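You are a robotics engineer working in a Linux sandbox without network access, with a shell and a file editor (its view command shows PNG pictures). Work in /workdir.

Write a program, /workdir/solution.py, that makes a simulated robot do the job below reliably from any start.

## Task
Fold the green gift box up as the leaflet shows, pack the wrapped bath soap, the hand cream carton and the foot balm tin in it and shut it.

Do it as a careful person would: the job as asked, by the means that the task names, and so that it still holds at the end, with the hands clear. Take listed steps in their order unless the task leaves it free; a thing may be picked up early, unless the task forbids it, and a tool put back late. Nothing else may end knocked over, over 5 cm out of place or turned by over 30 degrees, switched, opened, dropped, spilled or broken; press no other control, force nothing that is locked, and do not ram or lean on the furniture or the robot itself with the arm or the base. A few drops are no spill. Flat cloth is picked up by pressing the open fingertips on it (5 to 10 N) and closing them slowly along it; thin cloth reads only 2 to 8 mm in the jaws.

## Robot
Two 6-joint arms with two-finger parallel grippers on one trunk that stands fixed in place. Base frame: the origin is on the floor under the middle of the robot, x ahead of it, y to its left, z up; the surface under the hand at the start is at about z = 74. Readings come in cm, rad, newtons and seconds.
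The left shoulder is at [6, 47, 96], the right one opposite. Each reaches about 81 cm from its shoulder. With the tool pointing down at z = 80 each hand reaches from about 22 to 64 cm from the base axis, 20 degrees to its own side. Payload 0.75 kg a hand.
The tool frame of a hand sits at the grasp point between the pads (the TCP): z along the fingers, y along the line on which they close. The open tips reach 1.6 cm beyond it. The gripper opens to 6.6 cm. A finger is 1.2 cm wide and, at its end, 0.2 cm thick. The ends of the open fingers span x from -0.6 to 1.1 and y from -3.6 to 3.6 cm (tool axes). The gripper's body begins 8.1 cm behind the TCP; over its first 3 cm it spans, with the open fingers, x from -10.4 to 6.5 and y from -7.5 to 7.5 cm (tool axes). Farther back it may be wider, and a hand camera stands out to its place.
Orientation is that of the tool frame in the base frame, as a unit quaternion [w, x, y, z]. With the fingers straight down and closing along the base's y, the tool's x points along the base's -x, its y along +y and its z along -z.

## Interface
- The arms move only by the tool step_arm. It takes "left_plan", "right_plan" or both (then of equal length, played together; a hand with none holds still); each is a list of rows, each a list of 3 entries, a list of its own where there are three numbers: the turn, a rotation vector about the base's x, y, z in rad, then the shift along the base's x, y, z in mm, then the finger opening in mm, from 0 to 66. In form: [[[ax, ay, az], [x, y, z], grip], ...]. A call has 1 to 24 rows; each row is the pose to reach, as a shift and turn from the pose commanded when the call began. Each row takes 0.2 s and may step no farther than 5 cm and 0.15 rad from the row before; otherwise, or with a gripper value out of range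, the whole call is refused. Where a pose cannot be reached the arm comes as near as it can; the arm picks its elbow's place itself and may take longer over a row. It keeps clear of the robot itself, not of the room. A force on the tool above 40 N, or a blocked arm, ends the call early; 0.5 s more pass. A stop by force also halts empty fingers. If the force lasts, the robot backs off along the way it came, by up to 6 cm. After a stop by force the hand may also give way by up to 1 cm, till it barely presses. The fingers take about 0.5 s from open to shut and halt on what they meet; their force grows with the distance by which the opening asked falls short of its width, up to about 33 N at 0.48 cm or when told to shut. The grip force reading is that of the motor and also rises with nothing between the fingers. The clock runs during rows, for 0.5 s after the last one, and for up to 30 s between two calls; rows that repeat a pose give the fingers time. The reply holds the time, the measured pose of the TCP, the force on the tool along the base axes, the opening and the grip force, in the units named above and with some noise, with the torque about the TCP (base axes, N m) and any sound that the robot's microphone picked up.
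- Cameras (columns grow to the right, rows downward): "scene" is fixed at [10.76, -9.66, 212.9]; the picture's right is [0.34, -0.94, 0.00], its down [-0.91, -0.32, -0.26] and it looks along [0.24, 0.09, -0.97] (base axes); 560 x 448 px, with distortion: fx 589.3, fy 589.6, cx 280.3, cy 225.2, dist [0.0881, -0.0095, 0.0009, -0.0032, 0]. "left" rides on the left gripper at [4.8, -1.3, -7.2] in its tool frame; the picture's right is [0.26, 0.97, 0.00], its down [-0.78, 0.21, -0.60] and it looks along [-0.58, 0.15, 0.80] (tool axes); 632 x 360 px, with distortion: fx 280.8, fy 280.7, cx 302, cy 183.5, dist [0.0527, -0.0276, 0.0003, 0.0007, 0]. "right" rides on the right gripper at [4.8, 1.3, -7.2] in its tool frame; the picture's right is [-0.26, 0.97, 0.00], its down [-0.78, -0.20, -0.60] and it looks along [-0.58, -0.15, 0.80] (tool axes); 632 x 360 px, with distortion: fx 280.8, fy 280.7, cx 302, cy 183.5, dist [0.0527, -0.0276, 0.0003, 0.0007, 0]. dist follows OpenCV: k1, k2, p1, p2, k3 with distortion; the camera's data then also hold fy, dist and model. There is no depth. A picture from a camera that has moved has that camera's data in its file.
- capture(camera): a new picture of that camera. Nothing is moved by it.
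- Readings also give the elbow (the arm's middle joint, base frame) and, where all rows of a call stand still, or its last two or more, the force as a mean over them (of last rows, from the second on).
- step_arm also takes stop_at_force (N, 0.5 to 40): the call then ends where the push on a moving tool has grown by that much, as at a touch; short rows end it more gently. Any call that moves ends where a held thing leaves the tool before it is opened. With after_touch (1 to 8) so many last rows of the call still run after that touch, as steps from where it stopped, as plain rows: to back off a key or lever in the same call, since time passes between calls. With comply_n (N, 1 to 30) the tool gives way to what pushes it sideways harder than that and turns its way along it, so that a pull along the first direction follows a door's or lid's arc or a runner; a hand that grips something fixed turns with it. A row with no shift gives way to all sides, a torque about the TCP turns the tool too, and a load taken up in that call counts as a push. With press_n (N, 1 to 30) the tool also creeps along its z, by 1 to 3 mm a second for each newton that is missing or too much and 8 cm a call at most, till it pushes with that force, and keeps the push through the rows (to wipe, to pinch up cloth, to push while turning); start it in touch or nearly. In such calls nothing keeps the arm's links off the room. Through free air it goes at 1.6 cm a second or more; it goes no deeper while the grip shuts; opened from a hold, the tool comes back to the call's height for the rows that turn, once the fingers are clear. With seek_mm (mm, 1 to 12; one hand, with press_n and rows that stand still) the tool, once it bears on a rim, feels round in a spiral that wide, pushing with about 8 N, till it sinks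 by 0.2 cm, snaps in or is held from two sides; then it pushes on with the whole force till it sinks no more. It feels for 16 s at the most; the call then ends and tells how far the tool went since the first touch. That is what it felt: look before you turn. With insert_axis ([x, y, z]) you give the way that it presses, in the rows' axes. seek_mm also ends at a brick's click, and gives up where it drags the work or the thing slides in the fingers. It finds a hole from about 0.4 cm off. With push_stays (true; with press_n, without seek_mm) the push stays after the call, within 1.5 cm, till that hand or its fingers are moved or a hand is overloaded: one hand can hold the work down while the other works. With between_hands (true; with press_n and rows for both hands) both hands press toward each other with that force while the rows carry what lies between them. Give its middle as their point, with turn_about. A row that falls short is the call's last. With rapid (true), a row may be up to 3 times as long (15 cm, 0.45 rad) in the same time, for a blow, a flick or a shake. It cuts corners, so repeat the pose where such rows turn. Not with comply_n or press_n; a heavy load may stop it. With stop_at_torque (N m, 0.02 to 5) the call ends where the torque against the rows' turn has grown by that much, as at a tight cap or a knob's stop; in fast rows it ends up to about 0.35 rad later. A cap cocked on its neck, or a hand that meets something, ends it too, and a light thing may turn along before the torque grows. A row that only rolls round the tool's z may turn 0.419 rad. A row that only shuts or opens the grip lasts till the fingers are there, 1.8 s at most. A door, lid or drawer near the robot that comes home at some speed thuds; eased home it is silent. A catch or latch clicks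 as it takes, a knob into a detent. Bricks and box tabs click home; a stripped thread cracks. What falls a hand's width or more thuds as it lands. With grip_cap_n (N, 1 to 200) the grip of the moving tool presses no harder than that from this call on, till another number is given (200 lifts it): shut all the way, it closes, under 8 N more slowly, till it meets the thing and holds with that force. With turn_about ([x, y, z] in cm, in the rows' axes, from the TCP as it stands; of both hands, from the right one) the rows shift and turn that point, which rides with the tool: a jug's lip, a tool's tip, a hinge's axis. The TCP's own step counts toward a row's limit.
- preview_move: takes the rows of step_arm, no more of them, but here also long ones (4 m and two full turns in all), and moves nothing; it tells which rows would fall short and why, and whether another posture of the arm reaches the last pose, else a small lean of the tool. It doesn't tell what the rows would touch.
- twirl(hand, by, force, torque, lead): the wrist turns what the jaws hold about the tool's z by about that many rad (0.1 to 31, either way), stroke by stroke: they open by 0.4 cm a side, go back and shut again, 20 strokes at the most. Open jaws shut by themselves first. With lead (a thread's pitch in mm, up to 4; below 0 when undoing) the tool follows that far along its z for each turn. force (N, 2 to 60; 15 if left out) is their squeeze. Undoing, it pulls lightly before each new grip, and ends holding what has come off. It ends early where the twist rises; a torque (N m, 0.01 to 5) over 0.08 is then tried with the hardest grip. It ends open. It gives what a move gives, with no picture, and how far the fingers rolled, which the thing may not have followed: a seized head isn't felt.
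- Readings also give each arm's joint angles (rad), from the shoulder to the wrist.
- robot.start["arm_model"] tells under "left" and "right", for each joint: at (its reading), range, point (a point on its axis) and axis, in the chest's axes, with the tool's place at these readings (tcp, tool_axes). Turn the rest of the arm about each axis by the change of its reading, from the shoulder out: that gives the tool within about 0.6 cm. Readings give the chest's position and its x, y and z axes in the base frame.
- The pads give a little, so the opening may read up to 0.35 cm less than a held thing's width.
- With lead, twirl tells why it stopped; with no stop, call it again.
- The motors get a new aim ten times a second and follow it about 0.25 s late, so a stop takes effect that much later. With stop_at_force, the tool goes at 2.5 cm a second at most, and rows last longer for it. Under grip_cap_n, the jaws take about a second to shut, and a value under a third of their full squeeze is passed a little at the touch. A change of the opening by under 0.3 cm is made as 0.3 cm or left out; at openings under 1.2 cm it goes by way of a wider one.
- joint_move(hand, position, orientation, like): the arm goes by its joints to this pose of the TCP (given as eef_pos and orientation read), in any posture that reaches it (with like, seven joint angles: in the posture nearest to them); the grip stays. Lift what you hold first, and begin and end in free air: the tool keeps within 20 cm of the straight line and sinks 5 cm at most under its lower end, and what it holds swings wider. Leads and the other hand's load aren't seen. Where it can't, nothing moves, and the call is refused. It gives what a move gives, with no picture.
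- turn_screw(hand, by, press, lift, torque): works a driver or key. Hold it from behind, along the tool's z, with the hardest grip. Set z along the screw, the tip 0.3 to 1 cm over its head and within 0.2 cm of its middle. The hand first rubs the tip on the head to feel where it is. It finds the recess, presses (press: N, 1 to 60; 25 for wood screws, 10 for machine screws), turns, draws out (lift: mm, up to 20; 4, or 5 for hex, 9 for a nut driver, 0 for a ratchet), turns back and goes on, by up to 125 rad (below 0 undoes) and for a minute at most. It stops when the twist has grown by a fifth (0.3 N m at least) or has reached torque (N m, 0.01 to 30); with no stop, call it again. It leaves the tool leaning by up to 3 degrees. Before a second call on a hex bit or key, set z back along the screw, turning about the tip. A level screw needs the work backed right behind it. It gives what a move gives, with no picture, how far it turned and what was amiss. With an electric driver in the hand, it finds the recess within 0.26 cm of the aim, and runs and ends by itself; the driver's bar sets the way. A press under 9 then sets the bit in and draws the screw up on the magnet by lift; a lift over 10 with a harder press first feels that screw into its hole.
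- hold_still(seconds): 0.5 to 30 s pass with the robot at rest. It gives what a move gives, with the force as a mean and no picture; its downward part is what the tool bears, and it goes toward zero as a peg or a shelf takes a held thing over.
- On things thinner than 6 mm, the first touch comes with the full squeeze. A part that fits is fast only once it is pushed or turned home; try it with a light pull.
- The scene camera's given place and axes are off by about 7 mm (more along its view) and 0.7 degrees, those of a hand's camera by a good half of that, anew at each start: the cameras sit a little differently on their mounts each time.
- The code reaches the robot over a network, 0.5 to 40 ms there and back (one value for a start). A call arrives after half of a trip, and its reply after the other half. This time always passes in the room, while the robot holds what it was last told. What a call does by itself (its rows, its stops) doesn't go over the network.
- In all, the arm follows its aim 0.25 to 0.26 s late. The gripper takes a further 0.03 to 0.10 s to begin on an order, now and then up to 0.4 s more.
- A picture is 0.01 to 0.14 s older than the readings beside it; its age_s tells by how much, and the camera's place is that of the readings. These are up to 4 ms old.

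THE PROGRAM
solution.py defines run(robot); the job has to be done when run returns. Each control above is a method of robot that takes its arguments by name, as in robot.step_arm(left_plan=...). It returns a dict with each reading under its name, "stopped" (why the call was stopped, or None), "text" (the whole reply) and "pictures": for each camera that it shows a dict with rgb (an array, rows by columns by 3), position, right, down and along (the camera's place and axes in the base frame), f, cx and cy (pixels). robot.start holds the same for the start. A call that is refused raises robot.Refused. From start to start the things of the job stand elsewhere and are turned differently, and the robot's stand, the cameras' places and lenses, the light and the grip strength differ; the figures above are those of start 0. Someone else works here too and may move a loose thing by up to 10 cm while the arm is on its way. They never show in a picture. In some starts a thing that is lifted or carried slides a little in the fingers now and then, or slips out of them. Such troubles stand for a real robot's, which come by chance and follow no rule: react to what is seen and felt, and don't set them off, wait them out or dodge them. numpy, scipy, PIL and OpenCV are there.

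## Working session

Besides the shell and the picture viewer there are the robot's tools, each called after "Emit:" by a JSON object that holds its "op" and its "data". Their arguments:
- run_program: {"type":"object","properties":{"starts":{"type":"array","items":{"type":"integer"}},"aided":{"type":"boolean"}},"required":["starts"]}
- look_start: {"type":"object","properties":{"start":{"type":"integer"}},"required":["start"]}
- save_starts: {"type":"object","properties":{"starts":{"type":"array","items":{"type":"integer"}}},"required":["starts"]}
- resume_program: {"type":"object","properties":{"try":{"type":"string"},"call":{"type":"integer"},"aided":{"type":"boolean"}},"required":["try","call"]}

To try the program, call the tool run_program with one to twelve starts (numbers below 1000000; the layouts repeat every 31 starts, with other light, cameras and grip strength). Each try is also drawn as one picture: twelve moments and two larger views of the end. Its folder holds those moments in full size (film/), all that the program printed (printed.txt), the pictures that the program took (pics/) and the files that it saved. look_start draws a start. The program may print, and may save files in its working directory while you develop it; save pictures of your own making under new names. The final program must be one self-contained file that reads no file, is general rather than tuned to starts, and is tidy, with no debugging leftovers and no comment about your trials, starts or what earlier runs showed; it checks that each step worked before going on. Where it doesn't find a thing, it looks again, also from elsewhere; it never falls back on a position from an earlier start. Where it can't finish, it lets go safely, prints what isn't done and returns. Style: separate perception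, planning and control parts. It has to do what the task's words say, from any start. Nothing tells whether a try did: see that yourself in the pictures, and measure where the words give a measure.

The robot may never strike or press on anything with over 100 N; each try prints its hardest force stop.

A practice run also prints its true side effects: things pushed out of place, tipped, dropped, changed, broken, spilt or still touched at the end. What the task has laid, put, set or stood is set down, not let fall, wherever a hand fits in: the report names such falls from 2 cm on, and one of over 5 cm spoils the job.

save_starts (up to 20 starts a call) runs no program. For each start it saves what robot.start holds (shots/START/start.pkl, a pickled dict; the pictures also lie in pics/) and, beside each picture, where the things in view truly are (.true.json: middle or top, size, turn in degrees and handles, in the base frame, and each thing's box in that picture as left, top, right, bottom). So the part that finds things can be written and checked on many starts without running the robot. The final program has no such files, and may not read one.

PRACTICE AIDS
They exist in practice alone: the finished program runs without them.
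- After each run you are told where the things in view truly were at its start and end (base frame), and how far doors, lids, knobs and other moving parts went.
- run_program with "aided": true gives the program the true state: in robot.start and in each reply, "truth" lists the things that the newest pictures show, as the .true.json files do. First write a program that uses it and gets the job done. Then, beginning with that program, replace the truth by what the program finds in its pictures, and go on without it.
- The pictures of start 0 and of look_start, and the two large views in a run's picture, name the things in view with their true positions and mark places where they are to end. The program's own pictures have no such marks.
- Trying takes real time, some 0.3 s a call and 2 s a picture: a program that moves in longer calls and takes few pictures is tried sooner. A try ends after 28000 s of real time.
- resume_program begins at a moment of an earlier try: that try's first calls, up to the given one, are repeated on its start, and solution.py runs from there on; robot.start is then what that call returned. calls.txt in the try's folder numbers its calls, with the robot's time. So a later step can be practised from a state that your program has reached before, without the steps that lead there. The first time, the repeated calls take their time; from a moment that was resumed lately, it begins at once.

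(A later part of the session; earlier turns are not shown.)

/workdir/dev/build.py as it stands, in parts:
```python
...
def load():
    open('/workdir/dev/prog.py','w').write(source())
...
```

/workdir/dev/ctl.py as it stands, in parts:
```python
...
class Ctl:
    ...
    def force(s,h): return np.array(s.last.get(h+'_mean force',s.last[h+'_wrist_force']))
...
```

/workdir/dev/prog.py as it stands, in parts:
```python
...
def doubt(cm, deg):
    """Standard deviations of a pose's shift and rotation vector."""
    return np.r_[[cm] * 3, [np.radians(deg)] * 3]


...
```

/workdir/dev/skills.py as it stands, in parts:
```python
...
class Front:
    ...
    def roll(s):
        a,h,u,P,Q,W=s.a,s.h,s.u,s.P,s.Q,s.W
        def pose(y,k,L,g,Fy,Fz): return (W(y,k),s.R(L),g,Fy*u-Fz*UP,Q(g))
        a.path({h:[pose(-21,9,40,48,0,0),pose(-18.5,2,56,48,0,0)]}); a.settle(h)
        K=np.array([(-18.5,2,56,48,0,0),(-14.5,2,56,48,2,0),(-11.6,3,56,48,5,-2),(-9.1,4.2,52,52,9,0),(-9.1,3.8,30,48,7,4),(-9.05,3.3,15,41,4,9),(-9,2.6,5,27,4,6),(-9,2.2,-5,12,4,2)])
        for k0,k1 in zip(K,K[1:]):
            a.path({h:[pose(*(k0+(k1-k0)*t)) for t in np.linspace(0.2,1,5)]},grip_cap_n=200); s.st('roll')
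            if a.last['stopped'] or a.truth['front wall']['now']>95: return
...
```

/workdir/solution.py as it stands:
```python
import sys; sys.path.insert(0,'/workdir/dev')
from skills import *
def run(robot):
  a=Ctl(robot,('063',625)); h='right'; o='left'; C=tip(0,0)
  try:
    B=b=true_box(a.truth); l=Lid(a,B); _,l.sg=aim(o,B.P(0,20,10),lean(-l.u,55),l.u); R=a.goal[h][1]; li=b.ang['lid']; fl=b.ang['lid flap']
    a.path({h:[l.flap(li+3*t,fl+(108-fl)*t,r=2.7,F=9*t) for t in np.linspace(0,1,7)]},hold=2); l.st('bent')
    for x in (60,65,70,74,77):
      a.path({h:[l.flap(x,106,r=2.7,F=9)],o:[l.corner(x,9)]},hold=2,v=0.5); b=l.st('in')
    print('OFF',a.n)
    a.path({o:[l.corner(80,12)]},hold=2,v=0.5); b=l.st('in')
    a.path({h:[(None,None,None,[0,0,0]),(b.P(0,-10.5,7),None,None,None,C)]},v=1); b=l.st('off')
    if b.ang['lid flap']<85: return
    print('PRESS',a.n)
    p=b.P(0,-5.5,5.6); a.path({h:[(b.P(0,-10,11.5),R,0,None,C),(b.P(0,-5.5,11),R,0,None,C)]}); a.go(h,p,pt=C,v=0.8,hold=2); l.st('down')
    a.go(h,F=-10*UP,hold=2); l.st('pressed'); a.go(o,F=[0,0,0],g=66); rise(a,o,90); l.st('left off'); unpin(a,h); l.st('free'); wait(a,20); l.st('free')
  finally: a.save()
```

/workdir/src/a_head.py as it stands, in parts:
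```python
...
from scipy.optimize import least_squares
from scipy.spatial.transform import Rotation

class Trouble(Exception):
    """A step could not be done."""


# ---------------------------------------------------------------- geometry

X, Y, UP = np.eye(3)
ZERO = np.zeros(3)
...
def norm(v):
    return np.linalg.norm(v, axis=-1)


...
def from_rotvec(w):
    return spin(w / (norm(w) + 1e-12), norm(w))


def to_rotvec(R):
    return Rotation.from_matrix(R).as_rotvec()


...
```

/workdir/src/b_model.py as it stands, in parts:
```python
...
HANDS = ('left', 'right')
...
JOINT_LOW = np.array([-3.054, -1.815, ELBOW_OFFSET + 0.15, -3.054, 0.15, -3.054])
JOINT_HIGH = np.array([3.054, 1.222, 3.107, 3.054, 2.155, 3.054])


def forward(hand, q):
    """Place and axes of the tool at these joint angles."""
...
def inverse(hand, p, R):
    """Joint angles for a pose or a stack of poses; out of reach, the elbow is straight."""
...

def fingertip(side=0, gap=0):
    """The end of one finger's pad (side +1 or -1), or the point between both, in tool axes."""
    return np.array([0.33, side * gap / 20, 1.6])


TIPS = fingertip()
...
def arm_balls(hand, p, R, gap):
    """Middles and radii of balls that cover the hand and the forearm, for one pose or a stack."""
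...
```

View /workdir/tmp/v.png

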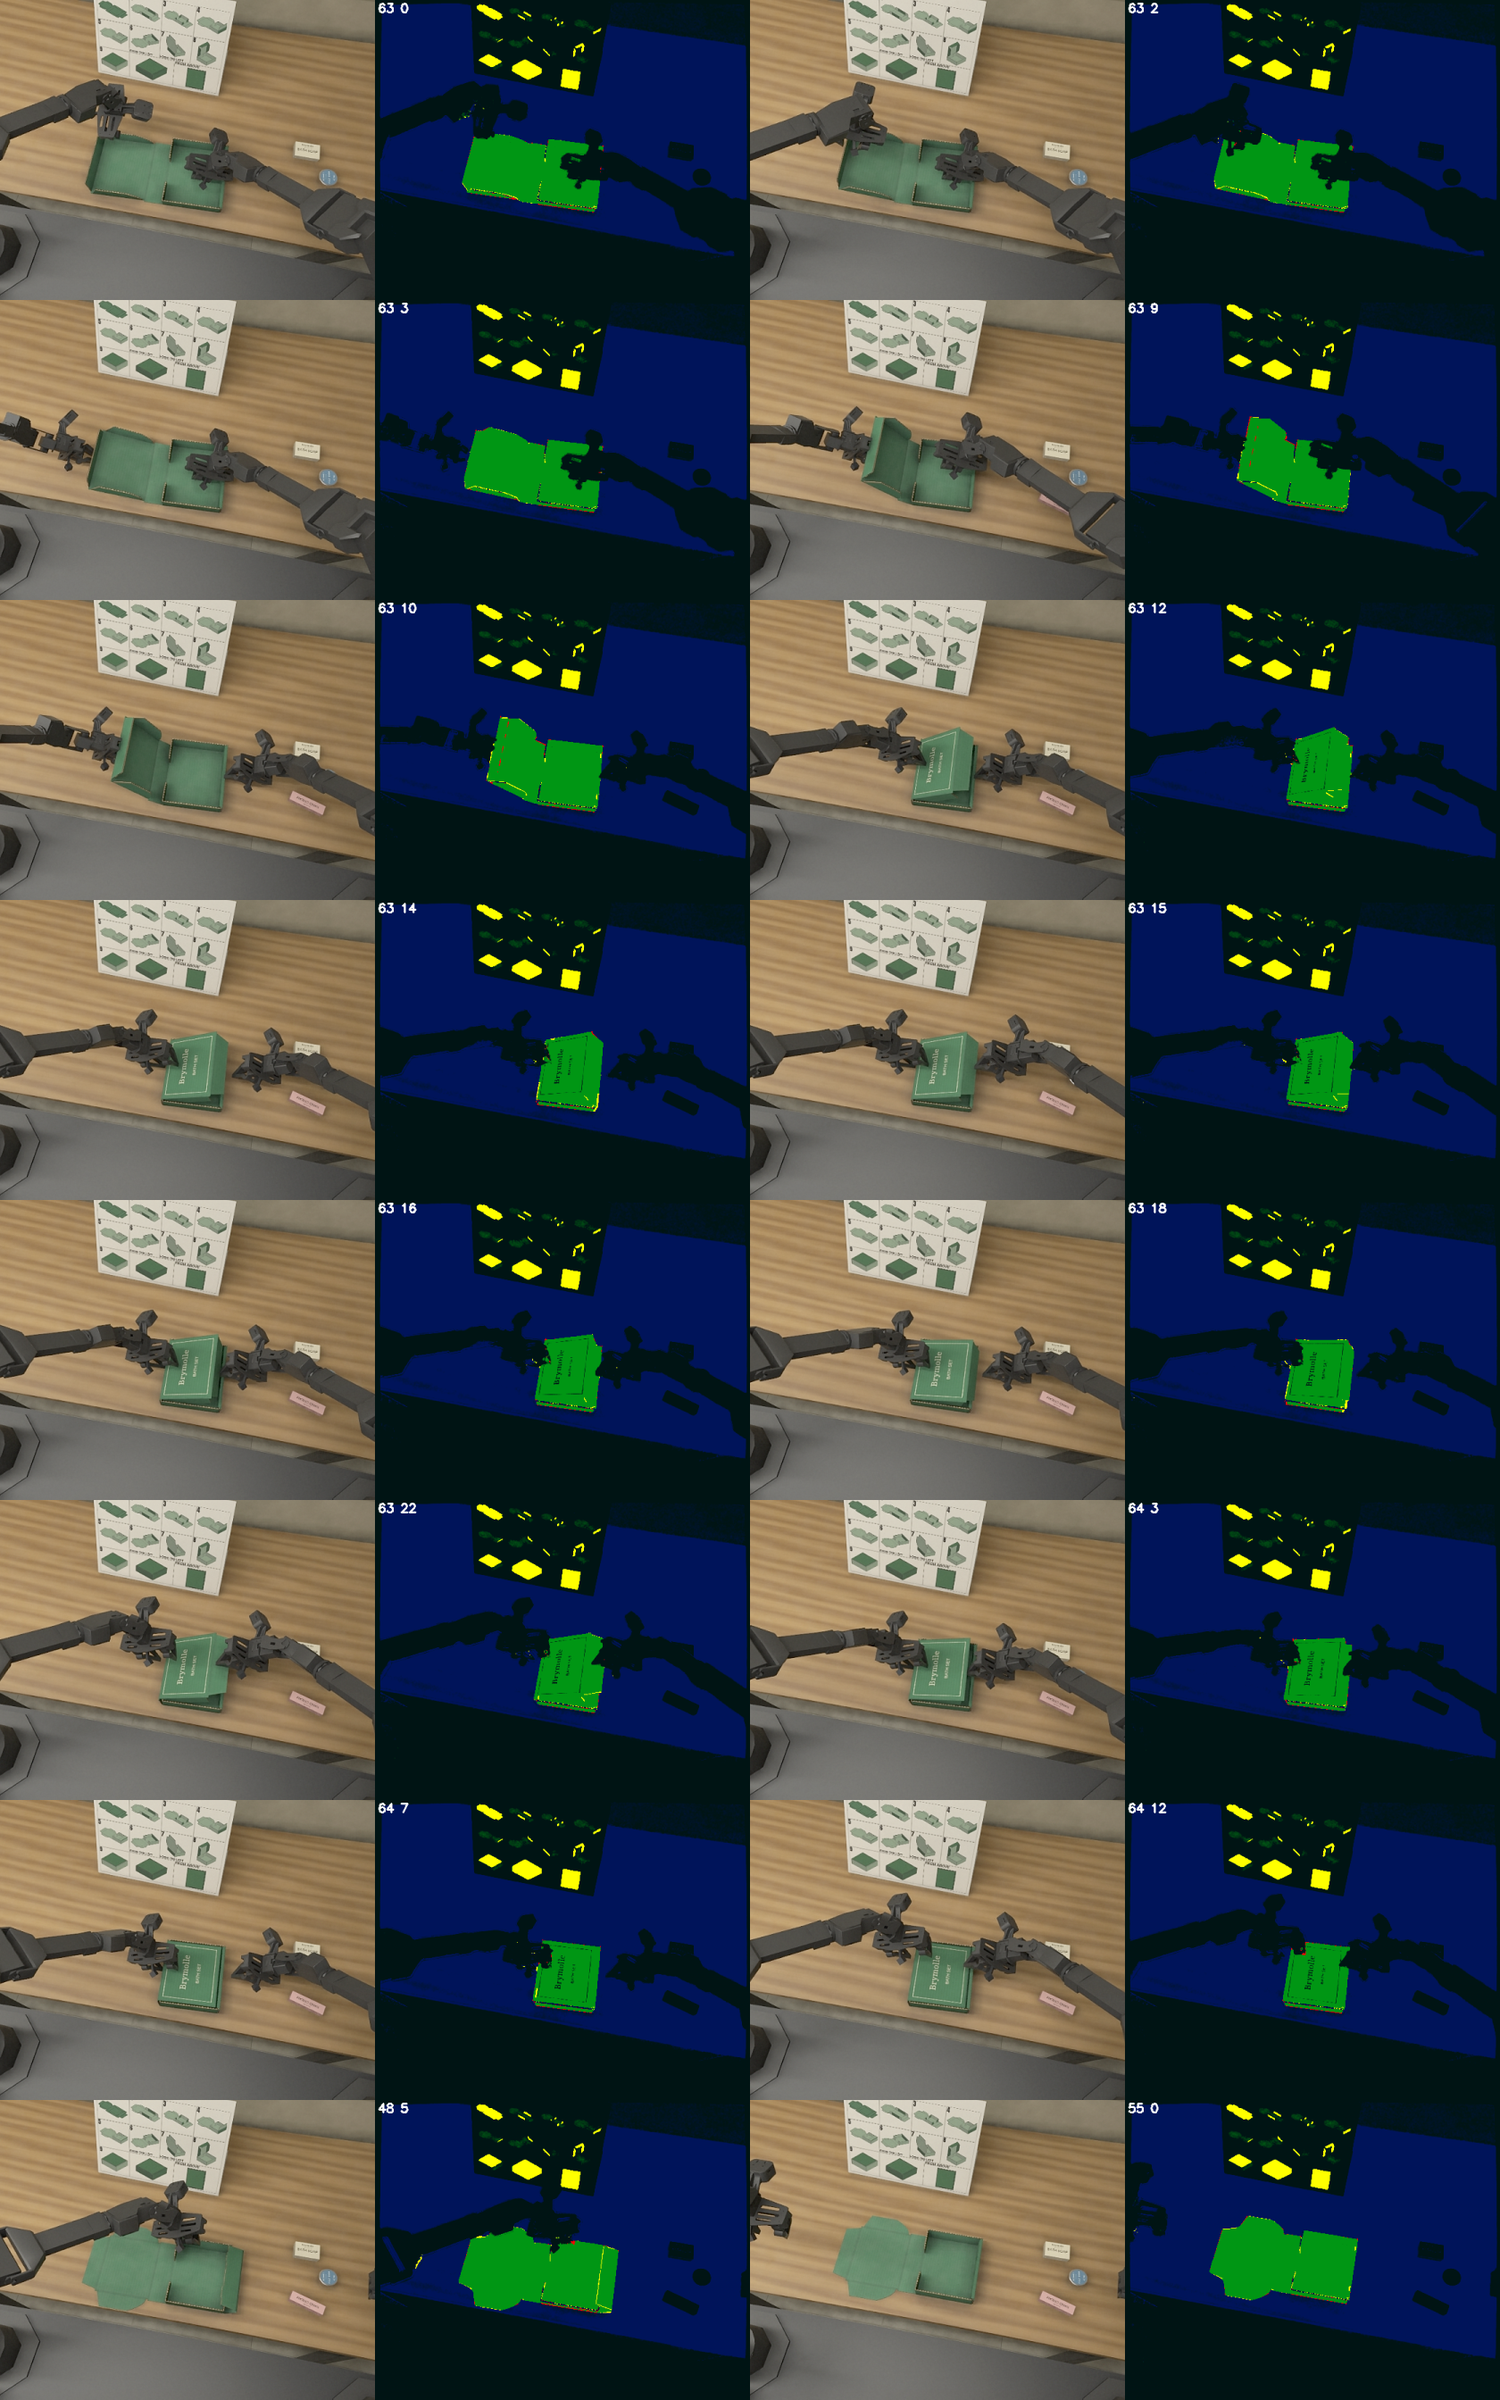

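```bash
cd /workdir; ls runs/052*/; for r in 045 047 048 052 054; do echo == $r; cut -c1-200 runs/$r*/printed.txt | grep -v '^#' | head -32; done
```

```text
calls.txt
film
film.png
log.pkl
pics
printed.txt
solution.py
states.pkl
trace.pkl
== 045
  #233 start: lbe=77 lfe=82 ls=83 rbe=84 rfe=69 rs=84 | box [37.1  6.7] -5.6 74.1 0
  #262 moved: lbe=77 lfe=82 ls=83 rbe=84 rfe=69 rs=84 | box [37.1  6.7] -5.6 74.1 0
  #273 carried: lbe=77 lfe=82 ls=83 rbe=84 rfe=69 rs=84 | box [37.3  1. ] -0.3 74.2 0
  pin left (0, 11.5, 0, 30, 270, np.float64(6.0)) [-0.22 11.72  0.5 ] [-2.2  1.1 23.3]
    287 end lbe=77 lfe=82? ls=83? rbe=84 rfe=156 rs=87 [ 8.41 -4.37  3.21] 2.9 [-6. -6. -0.] [37.2  0.8] -0.7
  #289 right front ear: lbe=77 lfe=82 ls=83? rbe=84 rfe=90 rs=84 | box [37.2  0.8] -0.8 74.1 0
    297 end lbe=77 lfe=155 ls=86 rbe=84 rfe=90? rs=84? [-8.12 -5.14  3.21] 3.2 [ 0. -2.  0.] [37.2  0.8] -0.8
  #299 left front ear: lbe=77 lfe=91 ls=85 rbe=84 rfe=90 rs=84? | box [37.2  0.8] -0.9 74.1 0
  pin right (0, -11.5, 0, 30, 90, np.float64(6.0)) [ -0.   -11.52   0.36] [ 2.3 -0.8 24.7]
    317 end lbe=77 lfe=91 ls=85 rbe=156 rfe=90 rs=86 [8.24 4.27 3.75] 2.9 [-8.  6. -0.] [37.  1.] 0.1
  #319 right back ear: lbe=77 lfe=91 ls=85 rbe=91 rfe=90 rs=84 | box [37.  1.] 0.1 74.2 0
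    327 end bw=-1 lbe=159 lfe=91 ls=87 rbe=91 rfe=90 rs=84 wt=1 [-8.71  4.78  3.65] 2.5 [-1. -1. -2.] [37.1  1. ] -0.3
  #329 left back ear: lbe=92 lfe=91 ls=85 rbe=91 rfe=90 rs=84 wt=1 | box [37.1  1. ] -0.2 74.2 0
  #334 end: lbe=92 lfe=91 ls=85 rbe=91 rfe=90 rs=84 wt=1 | box [37.1  1. ] -0.1 74.2 0
== 047
    358 held [13, 27, 27, 85, 84, 91, 90] [-15.6   4.5] [-15.4   4.6] 2 25.0 [-2. -6.  3.] [36.9  1. ] -0.5
    360 held [7, 56, 31, 85, 84, 91, 90] [-14.1   4.4] [-13.9   4.4] 2 24.9 [ -3. -10.   4.] [36.9  1. ] -0.5
    362 fork [6, 94, 28, 85, 84, 91, 90] [-12.3   3.5] [-10.    3.5] 23 1.8 [-1. -8.  3.] [36.9  1. ] -0.5
    364 fork [2, 117, 27, 85, 84, 91, 90] [-11.5   2.5] [-9.2  2.5] 22 0.9 [-2. -6.  4.] [36.9  1. ] -0.5
    367 back [6, 68, 14, 85, 84, 91, 90] [-14.3   4.1] [-12.1   4.1] 22 0.1 [ 4.  4. -2.] [36.9  1. ] -0.4
    370 raise [42, 44, 11, 85, 84, 91, 90] [-12.3   7.2] [-12.1   7.1] 2 24.8 [-4. -4. -7.] [36.9  1. ] -0.5
    372 raise [67, 31, 8, 85, 84, 91, 90] [-9.6  9. ] [-9.4  8.9] 2 24.8 [-5. -7. -7.] [36.9  1. ] -0.4
    374 raise [31, 56, 12, 85, 84, 91, 90] [-12.8   6.3] [-12.6   6.3] 2 25.2 [ 3.  6. -3.] [36.9  1. ] -0.4
    377 free [31, 56, 12, 85, 84, 91, 90] [-14.5  10.5] [-10.6   9.8] 40 0.0 [-0. -0. -2.] [36.9  1. ] -0.4
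    383 roll [36, 71, 13, 85, 84, 91, 90] [-14.3   2.3] [-11.6   6.3] 48 0.2 [-1. -2.  1.] [36.9  1.1] -0.5
    385 roll [55, 70, 15, 85, 84, 91, 90] [-11.2   3.6] [-8.5  7.6] 48 0.7 [-1. -4. -3.] [36.9  1.1] -0.5
    387 roll [91, 62, 14, 85, 85, 98, 97] [-8.7  4.4] [-5.5  8.6] 52 1.7 [-2. -5. -5.] [36.9  1.1] -0.4
    389 roll [90, 68, 15, 85, 85, 96, 97] [-8.8  3.9] [-4.6  6.3] 49 0.3 [-1. -4.  3.] [36.9  1.1] -0.4
    391 roll [88, 97, 29, 90, 90, 90, 90] [-9.2  2.5] [-5.2  3.5] 41 1.5 [-0. -2.  5.] [36.9  1.1] -0.4
    393 roll [89, 97, 52, 90, 90, 90, 90] [-9.   2.2] [-6.1  2.4] 28 1.0 [-1.  1.  3.] [36.9  1.1] -0.4
    395 open [89, 97, 54, 90, 90, 90, 90] [-8.7  2.2] [-6.2  2.4] 26 3.8 [2. 1. 6.] [36.9  1. ] -0.4
== 048
stopped in row 4 (right hand): the held thing left the tool; the commanded pose is now the measured one
    397 pinch [89, 97, 63, 90, 90, 90, 90] [-8.8  2.3] [-6.8  2.3] 20 23.8 [-5. -9.  3.] [37.1  1.2] 0.1
stops so far: 1, the hardest at 40 N
    399 pinch [89, 96, 64, 90, 90, 90, 90] [-8.8  2.3] [-6.8  2.3] 20 24.6 [ 4.  4. -2.] [37.1  1.2] 0.0
stops so far: 1, the hardest at 40 N
    401 pinch [89, 96, 64, 90, 90, 90, 90] [-8.8  2.3] [-6.8  2.3] 20 24.5 [ 4.  5. -3.] [37.1  1.2] 0.0
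stops so far: 1, the hardest at 40 N
    403 pinch [89, 96, 65, 90, 90, 90, 90] [-8.8  2.3] [-6.8  2.3] 20 23.9 [ 3.  3. -2.] [37.1  1.2] 0.0
    405 open [89, 96, 52, 90, 90, 90, 90] [-9.1  2.6] [-6.   2.6] 30 0.6 [ 3.  3. -1.] [37.2  0.6] 0.4
  #410 end: fw=50 iw=35 lbe=92 lfe=88? ls=85 rbe=90 rfe=88 rs=84 wt=66 | box [37.2  0. ] 0.7 74.1 0
== 052
    378 roll [48.1, 42.4, 15.1] 85 91 [-10.77   9.84] [-14.6   2.5] [-12.    6.4] 48 0.1 [-3. -4.  2.] [36.9  1.1] -0.7
    380 roll [67.2, 48.4, 16.9] 85 91 [-6.86  9.52] [-11.2   4. ] [-8.5  8. ] 48 0.1 [ 0. -3. -2.] [36.9  1.1] -0.6
    382 roll [90.7, 37.1, 14.9] 85 94 [-3.98  9.17] [-8.7  4.7] [-5.6  8.8] 52 1.5 [ 0. -5. -4.] [36.9  1.1] -0.6
    384 roll [91.0, 58.2, 20.6] 85 99 [-2.8   6.73] [-8.7  4.1] [-4.5  6.6] 49 1.2 [-3. -6.  4.] [36.9  1.1] -0.6
    386 roll [86.8, 73.6, 50.5] 87 89 [-3.79  2.96] [-9.2  2.9] [-5.1  3.9] 42 1.0 [-2. -2.  5.] [36.9  1.1] -0.6
    388 roll [90.1, 84.7, 60.3] 89 92 [-4.96  1.19] [-8.7  2.7] [-6.   2.9] 28 6.5 [-3. -4.  6.] [36.9  1.1] -0.6
    390 roll [90.5, 91.2, 68.7] 90 92 [-6.17  0.47] [-8.8  2.7] [-6.8  2.6] 20 21.2 [ -7. -10.   6.] [36.9  1.1] -0.6
    392 pinch [90.5, 73.2, 96.5] 89 92 [-7.06  0.44] [-9.   2.9] [-7.3  2.6] 17 19.7 [ -9. -14.   5.] [37.3  1.4] 1.0
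    394 pinch [90.1, 67.9, 112.1] 88 90 [-8.03  0.43] [-8.7  2.8] [-7.9  2.8] 8 24.9 [4. 2. 1.] [37.3  1.4] 1.0
(-7.5, 60, 20, 60, np.float64(1.980750635757713))
[-4.18  0.08  7.97]
    400 top [90.1, 67.9, 112.0] 88 90 [-8.02  0.43] [-8.7  2.8] [-7.9  2.8] 8 24.8 [ 2.  1. -2.] [37.3  1.6] 0.4
[-4.17  0.07  7.97]
    402 top [90.1, 67.9, 112.0] 88 90 [-8.02  0.43] [-8.7  2.8] [-7.9  2.8] 8 24.7 [ 2.  2. -1.] [37.3  1.6] 0.4
[-4.16  0.06  7.98]
    404 top [90.1, 67.9, 112.0] 88 90 [-8.02  0.43] [-8.7  2.8] [-7.9  2.8] 8 24.7 [ 2.  2. -1.] [37.3  1.6] 0.4
    406 ease [89.4, 68.0, 104.0] 88 90 [-7.3  0.5] [-8.8  2.8] [-7.4  2.8] 13 3.4 [ 1.  1. -1.] [37.3  1.3] 0.1
    408 again [90.0, 70.3, 109.8] 88 90 [-8.03  0.41] [-8.7  2.8] [-7.9  2.8] 8 22.7 [1. 1. 0.] [37.3  1.5] 0.0
    410 open [86.2, 59.4, 80.1] 88 89 [-4.77  2.05] [-11.3   2.8] [-5.2  2.8] 60 0.3 [1. 3. 1.] [37.3  1.4] 0.0
    413 free [86.3, 59.2, 81.2] 88 89 [-4.83  1.98] [-11.3   2.8] [-5.2  2.8] 60 0.3 [0. 2. 0.] [37.3  1.3] -0.0
    415 free [86.3, 59.2, 81.2] 88 89 [-4.83  1.98] [-11.3   2.8] [-5.2  2.8] 60 0.1 [1. 2. 0.] [37.3  1.3] -0.0
== 054
[[-0.77  0.3   0.56]
 [ 0.14  0.94 -0.32]
 [-0.62 -0.17 -0.77]]
[-7.59 -7.81  5.84]
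    408 top [90.1, 67.9, 112.0] 88 90 [-8.02  0.43] [-8.7  2.9] [-7.8  2.9] 8 24.8 [ 2.  2. -2.] [37.2  1.6] 0.1
[-7.55 -7.85  5.81]
    410 top [90.1, 68.1, 111.9] 88 90 [-8.03  0.43] [-8.7  2.8] [-7.8  2.8] 8 25.1 [ 2.  1. -3.] [37.2  1.6] 0.0
[-7.53 -7.85  5.81]
    412 top [90.1, 68.3, 111.7] 88 90 [-8.03  0.43] [-8.7  2.8] [-7.9  2.8] 8 24.7 [ 2.  1. -3.] [37.2  1.6] 0.0
[-7.51 -7.83  5.81]
    414 top [90.1, 68.4, 111.6] 88 90 [-8.03  0.43] [-8.7  2.8] [-7.9  2.8] 8 24.9 [ 2.  1. -4.] [37.2  1.6] 0.0
    416 ease [90.3, 81.9, 97.3] 89 90 [-7.91  0.27] [-8.9  2.8] [-7.5  2.8] 14 0.1 [ 2.  2. -2.] [37.2  1.6] 0.0
    418 again [90.2, 82.7, 97.8] 89 90 [-8.03  0.26] [-8.7  2.8] [-7.8  2.8] 9 24.8 [ 1.  1. -0.] [37.2  1.6] 0.0
    420 open [90.3, 82.9, 96.3] 89 90 [-7.91  0.26] [-11.6   2.8] [-5.6  2.9] 60 0.0 [0. 1. 1.] [37.2  1.6] 0.0
    423 free [89.5, 82.9, 96.3] 89 90 [-7.91  0.27] [-11.7   2.8] [-5.6  2.8] 60 0.0 [1. 1. 1.] [37.2  1.6] 0.1
    425 free [89.5, 82.9, 96.3] 89 90 [-7.91  0.27] [-11.7   2.8] [-5.7  2.8] 60 0.0 [0. 1. 0.] [37.2  1.6] 0.1
```

```bash
cd /workdir; for r in 046 049; do echo == $r; cut -c1-170 runs/$r*/printed.txt | grep -v '^#' | head -12; done; for r in 049 052 053 054 063; do echo == $r; sed -n '4,30p' runs/$r*/solution.py | cut -c1-330; done; cut -c1-170 runs/056*/printed.txt | head -44
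```

```text
== 046
  pin left (0, 3, 0, 30, 270, np.float64(-0.0)) [0.02 3.08 0.5 ] [ 3.7 -3.8 20.5]
    349 arc [0, 29, 30, 85, 84, 91, 90] [-17.2   4.8] [-11.1   7.1] 66 1.0 [-1. -9.  4.] [37.1  1.1] -0.0
    353 low [0, 11, 11, 85, 84, 91, 90] [-20.5   0.4] [-17.2   3.4] 45 0.1 [ 2.  2. -4.] [37.1  1.1] 0.1
    356 grip [12, 19, 17, 85, 84, 91, 90] [-16.5   3.8] [-16.3   3.9] 2 24.6 [ 1. -1.  1.] [37.1  1.1] 0.1
    358 held [12, 27, 28, 85, 84, 91, 90] [-15.6   4.5] [-15.4   4.5] 2 24.9 [-2. -5.  3.] [36.9  1. ] -0.7
    360 held [5, 53, 35, 85, 84, 91, 90] [-14.2   4.2] [-14.    4.2] 2 25.4 [-1. -7.  4.] [36.9  1. ] -0.7
    362 held [0, 80, 33, 85, 84, 91, 90] [-13.    3.6] [-12.8   3.5] 2 25.1 [ -4. -10.  11.] [36.9  1. ] -0.7
    364 held [37, 46, 17, 85, 84, 91, 90] [-12.5   7. ] [-12.3   6.9] 2 25.5 [ 4.  4. -5.] [36.9  1. ] -0.7
    366 held [64, 29, 11, 85, 84, 91, 90] [-10.3   8.5] [-10.1   8.5] 2 25.0 [-2. -7. -5.] [36.9  1. ] -0.7
    370 free [29, 30, 12, 85, 84, 91, 90] [-17.7  10.1] [-13.9  11.1] 40 0.0 [-0.  1. -2.] [36.8  0.9] -1.1
    374 up [51, 53, 19, 85, 84, 91, 90] [-13.3   4.2] [-10.   8.] 50 0.0 [-2. -4.  2.] [36.8  0.9] -1.1
    376 roll [62, 62, 22, 85, 84, 91, 90] [-11.   4.] [-7.4  7.9] 53 0.0 [-2. -4.  2.] [36.8  0.9] -1.1
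== 049
    358 held [14, 27, 27, 85, 84, 91, 90] [-15.6   4.6] [-15.4   4.7] 2 25.0 [-2. -6.  2.] [36.9  1. ] -0.4
    360 held [7, 55, 31, 85, 84, 91, 90] [-14.1   4.4] [-13.9   4.4] 2 24.8 [ -3. -10.   4.] [36.9  1. ] -0.5
    362 held [3, 68, 30, 85, 84, 91, 90] [-13.7   4.1] [-13.4   4. ] 2 25.3 [ -2. -11.   4.] [36.9  1. ] -0.4
    365 raise [42, 38, 16, 85, 84, 91, 90] [-12.4   7.4] [-12.2   7.4] 2 24.9 [-1. -4. -7.] [36.9  1. ] -0.5
    367 raise [65, 28, 12, 85, 84, 91, 90] [-9.8  9.2] [-9.6  9.1] 2 25.4 [-3. -7. -8.] [36.9  1. ] -0.5
    369 raise [30, 48, 20, 85, 84, 91, 90] [-13.    6.5] [-12.7   6.5] 2 25.0 [ 4.  6. -3.] [36.9  1. ] -0.7
    372 free [30, 37, 14, 85, 84, 91, 90] [-14.5  10.6] [-10.6   9.9] 40 0.1 [ 0.  1. -3.] [36.9  1. ] -0.6
    378 roll [49, 43, 15, 85, 84, 91, 90] [-14.6   2.4] [-11.9   6.4] 48 0.1 [-3. -4.  4.] [36.9  1.1] -0.7
    380 roll [68, 48, 17, 85, 84, 91, 90] [-11.1   4. ] [-8.5  8. ] 48 0.1 [-0. -2. -1.] [36.9  1.1] -0.6
    382 roll [91, 37, 15, 85, 84, 94, 93] [-8.7  4.7] [-5.6  8.8] 52 2.0 [ 0. -6. -3.] [36.9  1.1] -0.6
    384 roll [91, 58, 21, 85, 84, 99, 98] [-8.7  4.1] [-4.5  6.6] 49 1.0 [-4. -7.  5.] [36.9  1.1] -0.6
    386 roll [87, 71, 52, 87, 87, 90, 90] [-9.2  2.9] [-5.2  4. ] 42 0.5 [-0. -2.  4.] [36.9  1.1] -0.6
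== 049
  a=Ctl(robot,('046',356)); h='right'
  try:
    B=true_box(a.truth); f=Front(a,B); u=f.u
    f.crease(); f.roll()
    for L in(-5,-12,-5,3,0):
        g=gap(a,h); a.go(h,f.W(-8.85+g/20,2.2),f.R(L),0,pt=tip(0,0),F=2*u-2*UP,hold=3,tag='pinch'); f.st('pinch')
    a.go(h,g=30,F=[0,0,0]); f.st('open'); rise(a,h,88); unpin(a,'left'); park(a,h); look(a,'end')
  finally: a.save()
== 052
  a=Ctl(robot,('049',372)); h='right'; o='left'; C=tip(0,0)
  try:
    B=true_box(a.truth); f=Front(a,B,X=3); u=f.u
    f.roll(); f.pinch(); f.seat()
    a.go(h,g=14,hold=3,tag='ease'); f.st('ease')
    a.go(h,g=0,hold=3,tag='again'); f.st('again')
    a.go(h,g=60,F=[0,0,0],tag='open'); f.st('open'); unpin(a,o); f.st('free'); wait(a,3); f.st('free')
  finally: a.save()
== 053
  a=Ctl(robot,('052',394)); h='right'; o='left'; C=tip(0,0)
  try:
    B=true_box(a.truth); f=Front(a,B,X=3); u=f.u
    f.seat()
    a.go(h,g=14,hold=3,tag='ease'); f.st('ease')
    a.go(h,g=0,hold=3,tag='again'); f.st('again')
    a.go(h,g=60,F=[0,0,0],tag='open'); f.st('open'); unpin(a,o); f.st('free'); wait(a,3); f.st('free')
  finally: a.save()
== 054
  a=Ctl(robot,('053',402)); h='right'; o='left'; C=tip(0,0)
  try:
    B=true_box(a.truth); f=Front(a,B,X=3); u=f.u
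    R=a.goal[o][1]; print(B.R.T@R); C=np.array([0.8 if R[2,0]<0 else -0.14,0,1.6]); p=B.P(-7.5,-8.05,5.8+zb(a,o))
    a.go(o,p+0.8*UP,g=4,pt=C,hold=4); a.settle(o)
    for N in(8,16,24,30):
        a.go(o,p,pt=C,F=-N*UP,v=0.6,hold=2,tag='top'); print(B.L(a.at(o,C))); f.st('top')
    a.go(h,g=14,hold=3,tag='ease'); f.st('ease')
    a.go(h,g=0,hold=3,tag='again'); f.st('again')
    a.go(h,g=60,F=[0,0,0],tag='open'); f.st('open'); unpin(a,o); f.st('free'); wait(a,3); f.st('free')
  finally: a.save()
== 063
  a=Ctl(robot,('062',575)); h='right'; o='left'; C=tip(0,0)
  try:
    B=look(a,'start'); l=Lid(a,B)
    b=l.lift(); l.behind(b); bw=b.ang['back wall']
    l.swing([(bw,b.ang['lid'],13,2.6,55),(50,10,12,0.2,57),(70,12,8,0.2,57),(85,15,5,0.2,57),(96,15,4.3,0.2,52)],'up'); wait(a,2)
    l.swing([(96,15,4.3,0.2,52),(52,8,5,1.5,57)],'back'); unpin(a,h); b=l.st('rest'); l.B=b
    print('PIN',a.n)
    p=b.P(0,-8.6,5.7); R,_=aim(h,p,lean(l.u,45),l.u)
    a.go(h,p+6*UP,R,0,pt=C,joint=True); touch(a,h,p,C,15); l.st('pin')
    print('CLOSE',a.n)
    l.swing([(52,8,5,1.5,57),(92,20,4.3,0.2,52),(92,50,4.3,0.2,45)],'close',n=6)
    a.path({o:[l.corner(x) for x in(52,55,58,61,64)]},hold=2); b=l.st('corner')
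    print('FLAP',a.n)
    a.path({h:[(None,None,None,[0,0,0]),(b.P(0,-10.5,7),None,None,None,C)]}); b=l.st('off'); l.B=b; li=b.ang['lid']; fl=b.ang['lid flap']; bw=b.ang['back wall']
    a.path({h:[l.flap(li,fl,n=2,bw=bw),l.flap(li,fl,n=0.6,bw=bw)]}); a.settle(h); l.st('near')
    a.path({h:[l.flap(li+(70-li)*t,fl+(103-fl)*t,F=8*t,bw=bw) for t in np.linspace(0,1,7)]},hold=2); l.st('bent')
    a.path({h:[l.flap(x,103,F=8) for x in(72,74,76,77)],o:[l.corner(x,3) for x in(68,72,75,77)]},hold=2); l.st('in')
    a.path({h:[(None,None,None,[0,0,0]),(b.P(0,-10.5,7),None,None,None,C)]},v=1); l.st('off')
    print('PRESS',a.n)
    p=b.P(0,-5.5,5.6); a.path({h:[(b.P(0,-10,11.5),R,0,None,C),(b.P(0,-5.5,11),R,0,None,C)]}); a.go(h,p,pt=C,v=0.8,hold=2); l.st('down')
    a.go(h,F=-10*UP,hold=2); l.st('pressed'); rise(a,o,90); l.st('left off'); unpin(a,h); l.st('free'); wait(a,20); l.st('free')
  finally: a.save()
    439 shut 0.6 [-1.65  0.6 ] [4.43 0.35] 61 14.1 [ 5. -2. 20.] [40.   0.6] -0.2
    d 1.76 al 17 g 47.2
    442 top 7.8 [-1.94  0.49] [1.09 3.72] 44 0.0 [ 1. -1. 16.] [40.   0.7] -0.3
  #444 right lid wing: 7.8 | box [39.4  1. ] -0.6 74.2 0
    449 shut 8.3 [-1.48  0.61] [4.31 0.79] 58 14.7 [ 3. -0. 22.] [39.4  1. ] -0.6
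    d 1.5 al 20 g 44.9
#450  l d[ 0.08  0.14 -0.39] r[-0.6  0.8  1.3] F[-0. -0. -0.] g4.18/0.1 ['stopped in row 14 (left hand): the held thing left the tool; the commanded pose is now the']
    453 top 22.6 [-0.31  0.5 ] [2.6 3.6] 42 0.1 [ 6. -2. 11.] [39.1  0.9] 1.1
  #455 right lid wing: 21.9 | box [38.6  1.2] 0.7 74.2 0
    460 shut 22.3 [-2.09  0.6 ] [4.03 0.77] 61 14.7 [ 4. -1. 20.] [38.6  1.1] 0.7
    d 2.07 al 42 g 40.3
    463 top 68.4 [-0.45  0.6 ] [2.26 3.53] 40 2.8 [ 8. -2. 14.] [38.3  0.9] 3.0
  #465 right lid wing: 35.5 | box [37.9  1. ] 3.0 74.2 0
    469 shut 37.5 [-2.55  0.57] [3.32 0.68] 59 7.5 [ 1.  0. 23.] [37.9  1. ] 3.0
    d 2.29 al 62 g 16.7
    472 top 138.8 [-2.67  0.53] [-1.62  1.67] 16 0.1 [-2.  2. 23.] [37.9  1.1] 2.8
  #474 right lid wing: 77.1 | box [37.4  1.3] 2.5 74.2 0
    483 shut 0.4 [-1.78  0.46] [4.58 0.17] 64 13.9 [-4.  0. 23.] [37.4  1.3] 2.5
    d 2.05 al 21 g 48.4
    486 top 63.7 [-1.02  0.72] [2.31 4.41] 50 7.0 [-5. -4. 26.] [37.4  1.3] 2.4
  #488 left lid wing: 32.1 | box [37.4  1.2] 2.3 74.2 0
    495 shut 32.5 [-2.26  0.5 ] [3.9  0.69] 62 13.8 [-3.  2. 27.] [37.5  1.2] 2.3
    d 2.44 al 62 g 17.7
    498 top 139.7 [-2.28  0.76] [-1.24  1.91] 16 0.0 [-3. -1. 32.] [37.3  1.3] 2.3
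  #500 left lid wing: 78.1 | box [37.4  1. ] 2.1 74.2 0
    507 shut 84.7 [-3.65  0.49] [0.55 0.63] 42 1.1 [-1. -0. 19.] [37.1  1. ] 2.1
    d 3.25 al 78 g 13.5
    510 top 163.7 [-3.81  0.76] [-3.04  1.62] 12 0.1 [-4. -0. 25.] [36.7  1.3] 2.1
  #512 left lid wing: 91.8 | box [36.8  1.2] 2.1 74.2 0
    521 shut 0.3 [-1.2  0.5] [4.26 0.28] 55 0.7 [ 2.  2. 16.] [36.8  1.5] 2.1
    d 0.95 al 9 g 45.0
#522  l d[0.31 0.4  0.06] r[-0.4 -1.1 -0.4] F[ 0. -0.  4.] g4.43/0.1 ['stopped in row 14 (left hand): the held thing left the tool; the commanded pose is now the']
    525 top 21.9 [-0.12  0.84] [2.72 4.04] 43 0.0 [ 1.  4. 15.] [36.9  1.1] 2.3
  #527 lid flap: 21.9 | box [36.9  1.1] 2.3 74.1 0
    532 shut 22.3 [-1.82  0.5 ] [3.94 0.68] 58 7.7 [ 1.  0. 20.] [36.9  1.2] 2.4
    d 1.52 al 35 g 41.6
#533  l d[ 0.22  0.97 -0.01] r[ 0.8 -0.1  1.1] F[ 3.  6. 25.] g4.1/0.1 ['stopped in row 15 (left hand): the held thing left the tool; the commanded pose is now the']
    536 top 66.1 [-0.13  0.77] [2.57 3.85] 41 0.1 [ 4.  5. 23.] [36.9  0.8] 2.6
  #538 lid flap: 34.4 | box [36.9  0.8] 2.5 74.1 0
    545 shut 35.0 [-2.1   0.51] [3.48 0.67] 56 4.9 [ 0.  0. 18.] [36.9  0.9] 2.7
    d 1.79 al 54 g 13.3
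    548 top 137.2 [-1.85  0.78] [-1.05  1.67] 12 0.1 [ 1.  4. 26.] [36.9  1. ] 2.9
  #550 lid flap: 76.7 | box [36.9  1. ] 2.8 74.2 0
  #554 end: fw=90 iw=97 lbe=91 lfe=90? llw=92 ls=89? lf=77 rbe=90 rfe=90? rlw=77 rs=89? wt=82 | box [36.9  1. ] 2.8 74.2 0
```

```bash
cd /workdir; cat > src/e_control.py <<'E'
# ---------------------------------------------------------------- control

FRICTION = np.radians([0.2, 0.72, 0.35, 0.05, 0.1, 0.15])
STIFFNESS = np.array([90, 286, 215, 60, 90, 15.])


class Arm:
    """One arm: its readings, its known errors and what it was last told.

    `goal` is where the tool is meant to be and how hard it pushes there.  `command` is the
    pose that the robot is asked for to that end, with sag, friction and push allowed for.
    """

    def __init__(self, hand, reading):
        self.hand = hand
        self.offsets, self.trim, self.lag, self.heading = np.zeros((4, 6))
        self.read(reading)
        self.goal = Way(*self.pose(), 66, ZERO)
        self.command = forward(hand, self.q + SAG)

    def read(self, reading):
        R = Rotation.from_quat(np.roll(reading[f'{self.hand}_orientation'], -1)).as_matrix()
        self.q = inverse(self.hand, np.array(reading[f'{self.hand}_eef_pos']), R)
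        self.gap, self.squeeze = 10 * reading[f'{self.hand}_finger_gap'], reading[f'{self.hand}_grasp_force']

    def pose(self):
        return forward(self.hand, self.q + self.offsets + self.trim)

    def at(self, point):
        p, R = self.pose()
        return p + R @ point

    def balls(self):
        return arm_balls(self.hand, *self.pose(), self.gap)

    def correct(self, offsets, trim):
        """Take on new errors without moving."""
        q = inverse(self.hand, self.goal.p, self.goal.R) + offsets + trim - self.offsets - self.trim
        self.goal = Way(*forward(self.hand, q), self.goal.gap, self.goal.force)
        self.offsets, self.trim = offsets, trim

    def trim_by(self, error):
        """Allow for a small shift and turn of the tool that its camera has shown."""
        J, scale = jacobian(self.hand, self.q) / doubt(0.05, 0.1)[:, None], np.radians(1.5)
        trim = np.linalg.solve(J.T @ J + np.eye(6) / scale ** 2, J.T @ (error / doubt(0.05, 0.1)))
        self.correct(self.offsets, self.trim + trim)

    def wound(self, way):
        """The joint angles for a waypoint, and how far the push winds the soft joints up."""
        q = inverse(self.hand, way.p, way.R)
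        if not way.force.any():
            return q, np.zeros(6)
        return q, way.force @ jacobian(self.hand, q, TIPS)[:3] / 100 / STIFFNESS

    def commands(self, rows):
        before, poses = sum(self.wound(self.goal)), []
        for row in rows:
            q, wind = self.wound(row)
            if norm(forward(self.hand, q)[0] - row.p) > 0.5 or np.abs(q + wind - before).max() > 1:
                raise Setback(f'the {self.hand} hand cannot reach {row.p.round(1)}')
            moving = np.clip(self.heading + (q + wind - before) / 0.002, -1, 1)
            self.heading = np.where(np.abs(wind) > 0.7 * FRICTION, np.sign(wind), moving)
            before = q + wind
            poses.append(forward(self.hand, before - self.offsets - self.trim + SAG + self.lag
                                 + FRICTION * self.heading))
        return poses


class Hands:
    """Drives both arms along waypoints."""

    def __init__(self, robot):
        self.robot, self.heard = robot, ''
        self.arms = {hand: Arm(hand, robot.start) for hand in HANDS}

    def __getitem__(self, hand):
        return self.arms[hand]

    def call(self, tool, **arguments):
        try:
            reply = getattr(self.robot, tool)(**arguments)
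        except self.robot.Refused as refusal:
            raise Setback(f'{tool} was refused: {refusal}') from refusal
        for arm in self.arms.values():
            arm.read(reply)
        self.heard += ' '.join(re.findall('heard:.*', reply['text']))
        return reply

    def capture(self, camera):
        return self.call('capture', camera=camera)['pictures'][camera]

    def wait(self, seconds):
        self.call('hold_still', seconds=seconds)

    def follow(self, plans, speed=3., turn_rate=0.12, force_rate=5., hold=1, by_joints=False, **options):
        """Play a list of waypoints for each hand in `plans`, at so many cm, rad and N a row."""
        rows, last = {hand: [] for hand in plans}, {hand: self[hand].goal for hand in plans}
        for ways in zip(*plans.values()):
            legs = {hand: Leg(hand, last[hand], way, by_joints) for hand, way in zip(plans, ways)}
            count = max(leg.rows(speed, turn_rate, force_rate) for leg in legs.values())
            for hand, leg in legs.items():
                rows[hand] += [leg.at((i + 1) / count) for i in range(count)]
                last[hand] = rows[hand][-1]
        queue = {}
        for hand in plans:
            rows[hand] += [last[hand]] * hold
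            if by_joints:
                self[hand].lag = np.zeros(6)
            queue[hand] = list(zip(rows[hand], self[hand].commands(rows[hand])))
        self.play(queue, options)

    def play(self, queue, options):
        """Send rows until all are done.  A card that slips from the fingers only interrupts them."""
        slips = 0
        while any(queue.values()):
            self.shorten_steps(queue)
            plans = {f'{hand}_plan': [[to_rotvec(R @ self[hand].command[1].T).tolist(),
                                       (10 * (p - self[hand].command[0])).tolist(),
                                       float(np.clip(row.gap, 0, 66))] for row, (p, R) in rows[:24]]
                     for hand, rows in queue.items()}
            reply = self.call('step_arm', **plans, **options)
            stopped = reply['stopped'] or 'out of reach' in reply['text']
            slipped = stopped and 'held thing left' in reply['text'] and slips < 6
            in_row = re.search(r'in row (\d+)', reply['text'])
            done = int(in_row.group(1)) - 1 if stopped and in_row else 24
            for hand, rows in queue.items():
                if done:
                    self[hand].goal, self[hand].command = rows[:done][-1]
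                del rows[:done]
            if stopped:
                slips, left = slips + 1, max(map(len, queue.values()))
                for hand, arm in self.arms.items():
                    if not slipped:
                        arm.goal, arm.lag = Way(*arm.pose(), arm.goal.gap, ZERO), np.zeros(6)
                    elif hand not in queue and arm.goal.force.any():
                        queue[hand] = [(arm.goal, arm.command)] * left
                    arm.command = forward(hand, arm.q + SAG)
                if not slipped:
                    raise Setback(f'a move was stopped: {reply["stopped"] or "out of reach"}')

    def shorten_steps(self, queue):
        """Halve steps that are longer than a row may be."""
        i = 0
        while i < max(map(len, queue.values())):
            steps = {hand: (rows[i - 1][1] if i else self[hand].command, rows[i][1]) for hand, rows in queue.items()}
            if all(norm(b[0] - a[0]) < 4.9 and norm(to_rotvec(b[1] @ a[1].T)) < 0.147 for a, b in steps.values()):
                i += 1
                continue
            for hand, (a, b) in steps.items():
                halfway = ((a[0] + b[0]) / 2, from_rotvec(to_rotvec(b[1] @ a[1].T) / 2) @ a[1])
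                queue[hand].insert(i, (queue[hand][i][0], halfway))

    def go(self, hand, *ways, **options):
        self.follow({hand: ways}, **options)

    def settle(self, hand):
        """In free air, take out what the arm falls short of its goal."""
        arm = self[hand]
        for _ in range(3):
            if norm(arm.pose()[0] - arm.goal.p) < 0.12:
                return
            short = inverse(hand, arm.goal.p, arm.goal.R) - arm.offsets - arm.trim - arm.q
            arm.lag = np.clip(arm.lag + short, -0.03, 0.03)
            arm.heading = np.where(np.abs(short) > 0.0015, np.sign(short), arm.heading)
            self.go(hand, Way())

    def touch(self, hand, way, **options):
        """Come down lightly on what is expected at a waypoint; returns where it was met."""
        self.go(hand, way.shifted(1.2 * UP), **options)
        self.settle(hand)
        self.go(hand, way, way._replace(force=-6 * UP), speed=0.6)
        return self[hand].at(way.point)

    def lift_off(self, hand, by, gap=None):
        """Stop pushing and draw back."""
        self.go(hand, Way(gap=gap, force=ZERO), Way(self[hand].pose()[0] + by), force_rate=8, hold=0)


E
python3 - <<'E'
s=open('/workdir/src/a_head.py').read()
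s=s.replace('''    """A step could not be done."""
''','''    """A step could not be done."""


class Setback(Trouble):
    """A step went wrong, but may be tried again."""
''').replace("from scipy.spatial.transform","from scipy.spatial import cKDTree\nfrom scipy.spatial.transform")
open('/workdir/src/a_head.py','w').write(s)
s=open('/workdir/src/b_model.py').read()
s=s.replace('''def fingertip(side''','''def jacobian(hand, q, point=ZERO):
    """How a point of the tool shifts, and the tool turns, with each joint."""
    p, R = forward(hand, q)
    moved = [forward(hand, q + step) for step in np.eye(6) * 1e-5]
    return np.array([np.r_[a - p + (B - R) @ point, (B @ R.T)[(2, 0, 1), (1, 2, 0)]] for a, B in moved]).T / 1e-5


def fingertip(side''')
s=s.replace('''JOINT_HIGH = np.array([3.054, 1.222, 3.107, 3.054, 2.155, 3.054])
''','''JOINT_HIGH = np.array([3.054, 1.222, 3.107, 3.054, 2.155, 3.054])
SAG = np.radians([0, -1.5, -0.42, 0, -0.1, 0])
STAND_FRONT, STAND_TOP = 17.4, 88.
''')
open('/workdir/src/b_model.py','w').write(s)
E
python3 - <<'E'
import pickle,numpy as np
np.set_printoptions(precision=0,suppress=True,linewidth=220)
W=pickle.load(open('/workdir/tmp/layouts.pkl','rb'))
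import cv2
for i,(b,o,l,g) in W.items():
    o=cv2.approxPolyDP(o.astype(np.float32),4,True)[:,0]
    print(i,b,l,o.round().astype(int).tolist())
E
grep -h "heard" runs/054*/printed.txt | cut -c1-200
```

```text
0 [41.  4. 21.] [72.  3.  4.] [[83, 80], [53, 80], [23, 66], [23, -47], [31, -60], [98, -53], [98, 38]]
1 [39. 23. 32.] [67. 33. -2.] [[28, -45], [48, -45], [98, -29], [94, 66], [78, 95], [49, 95], [24, 78], [22, -33]]
2 [ 47.  14. -14.] [72. 20. -1.] [[103, -50], [103, 61], [30, 76], [28, -50]]
3 [50. 25. 18.] [ 75.  17. -11.] [[88, 95], [29, 72], [28, -37], [40, -44], [103, -44], [103, 75]]
4 [43. 13. 13.] [68. 18.  1.] [[102, -55], [91, 75], [31, 60], [28, -54]]
5 [38.  4. 27.] [64. -2. 10.] [[98, -59], [94, 64], [22, 39], [23, -54]]
6 [40. 26. 16.] [58. 31.  4.] [[20, -43], [94, -30], [86, 64], [73, 96], [42, 95], [28, 87], [19, 63]]
7 [28. 20. 26.] [52. 27.  6.] [[81, -44], [88, -34], [88, 55], [28, 84], [13, 63], [20, -44]]
8 [31. 23.  2.] [53. 28.  0.] [[88, -39], [80, 74], [28, 63], [19, 55], [19, -36]]
9 [42.  9. -9.] [ 75.   7. -14.] [[75, 73], [29, 52], [28, -60], [103, -56], [103, 38]]
10 [49. -3. 17.] [64. 23. -3.] [[93, -50], [93, 71], [84, 90], [32, 90], [18, 79], [20, -50]]
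11 [ 44.   5. -17.] [66.  6.  2.] [[97, -65], [98, 48], [23, 46], [23, -65]]
12 [43. 11. 27.] [67. 14. -1.] [[98, 54], [37, 53], [23, 20], [23, -59], [97, -60]]
13 [43. 13. 31.] [71. 11.  8.] [[85, -54], [96, -10], [91, 42], [28, 52], [28, -54]]
14 [ 34.   4. -22.] [59.  8. -2.] [[87, -65], [88, 37], [38, 53], [19, 36], [19, -64]]
15 [28. 12. 22.] [64. 11. -3.] [[77, -55], [89, -41], [88, 53], [36, 85], [24, 85], [18, 53], [19, -42], [30, -55]]
16 [ 33.  19. -18.] [65. 16. 11.] [[93, 81], [50, 91], [18, 88], [19, -1], [29, -26], [58, -38], [88, -3]]
17 [ 48.   5. -13.] [77. -3. 11.] [[77, -58], [103, -22], [98, 33], [30, 65], [28, -31]]
18 [46. 15.  7.] [62. 33.  0.] [[98, -45], [98, 48], [84, 95], [68, 96], [22, 77], [23, -45]]
19 [48. 10. -2.] [74.  8. 18.] [[103, -45], [89, 73], [29, 55], [29, -51]]
20 [46. 14. -8.] [63. 28. -2.] [[98, -49], [98, 38], [66, 66], [23, 49], [23, -51]]
21 [ 34.  19. -37.] [66. 13.  6.] [[94, 82], [19, 83], [18, -50], [93, -50]]
22 [36. 12. -7.] [ 70.  26. -17.] [[98, 62], [27, 64], [23, -37], [42, -45], [88, -45], [98, -3]]
23 [44. 15. 22.] [65. 18. 15.] [[75, -50], [98, -18], [86, 61], [30, 87], [24, 82], [23, -32]]
24 [28. 15. 21.] [53. 26. 15.] [[61, 90], [26, 91], [20, 86], [23, -30], [50, -33], [88, 28], [88, 51]]
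25 [34. 21. 48.] [58. 30. 39.] [[80, -33], [91, -21], [94, 36], [21, 107], [6, 92], [18, 9], [63, -39]]
26 [44. 16.  0.] [65. 19. -2.] [[24, -52], [98, -52], [98, 55], [91, 84], [22, 52]]
27 [44. 12.  1.] [ 70.  11. -13.] [[98, -54], [98, 65], [40, 61], [23, 46], [23, -49], [38, -55]]
28 [36. 16. 23.] [ 62.  28. -12.] [[20, -50], [93, -49], [89, 81], [19, 53]]
29 [46. 20.  4.] [71. 10.  6.] [[91, -50], [104, -44], [94, 41], [66, 90], [54, 90], [27, 72], [28, -49]]
30 [44. 22. 11.] [62. 22.  0.] [[98, -44], [94, 51], [84, 95], [67, 95], [27, 81], [23, -45]]
#415 ease r d[-0.42  0.42  0.48] r[ 0.5 -0.2  0.3] F[ 2.  2. -2.] g1.44/0.1 ['heard: click, click']
```

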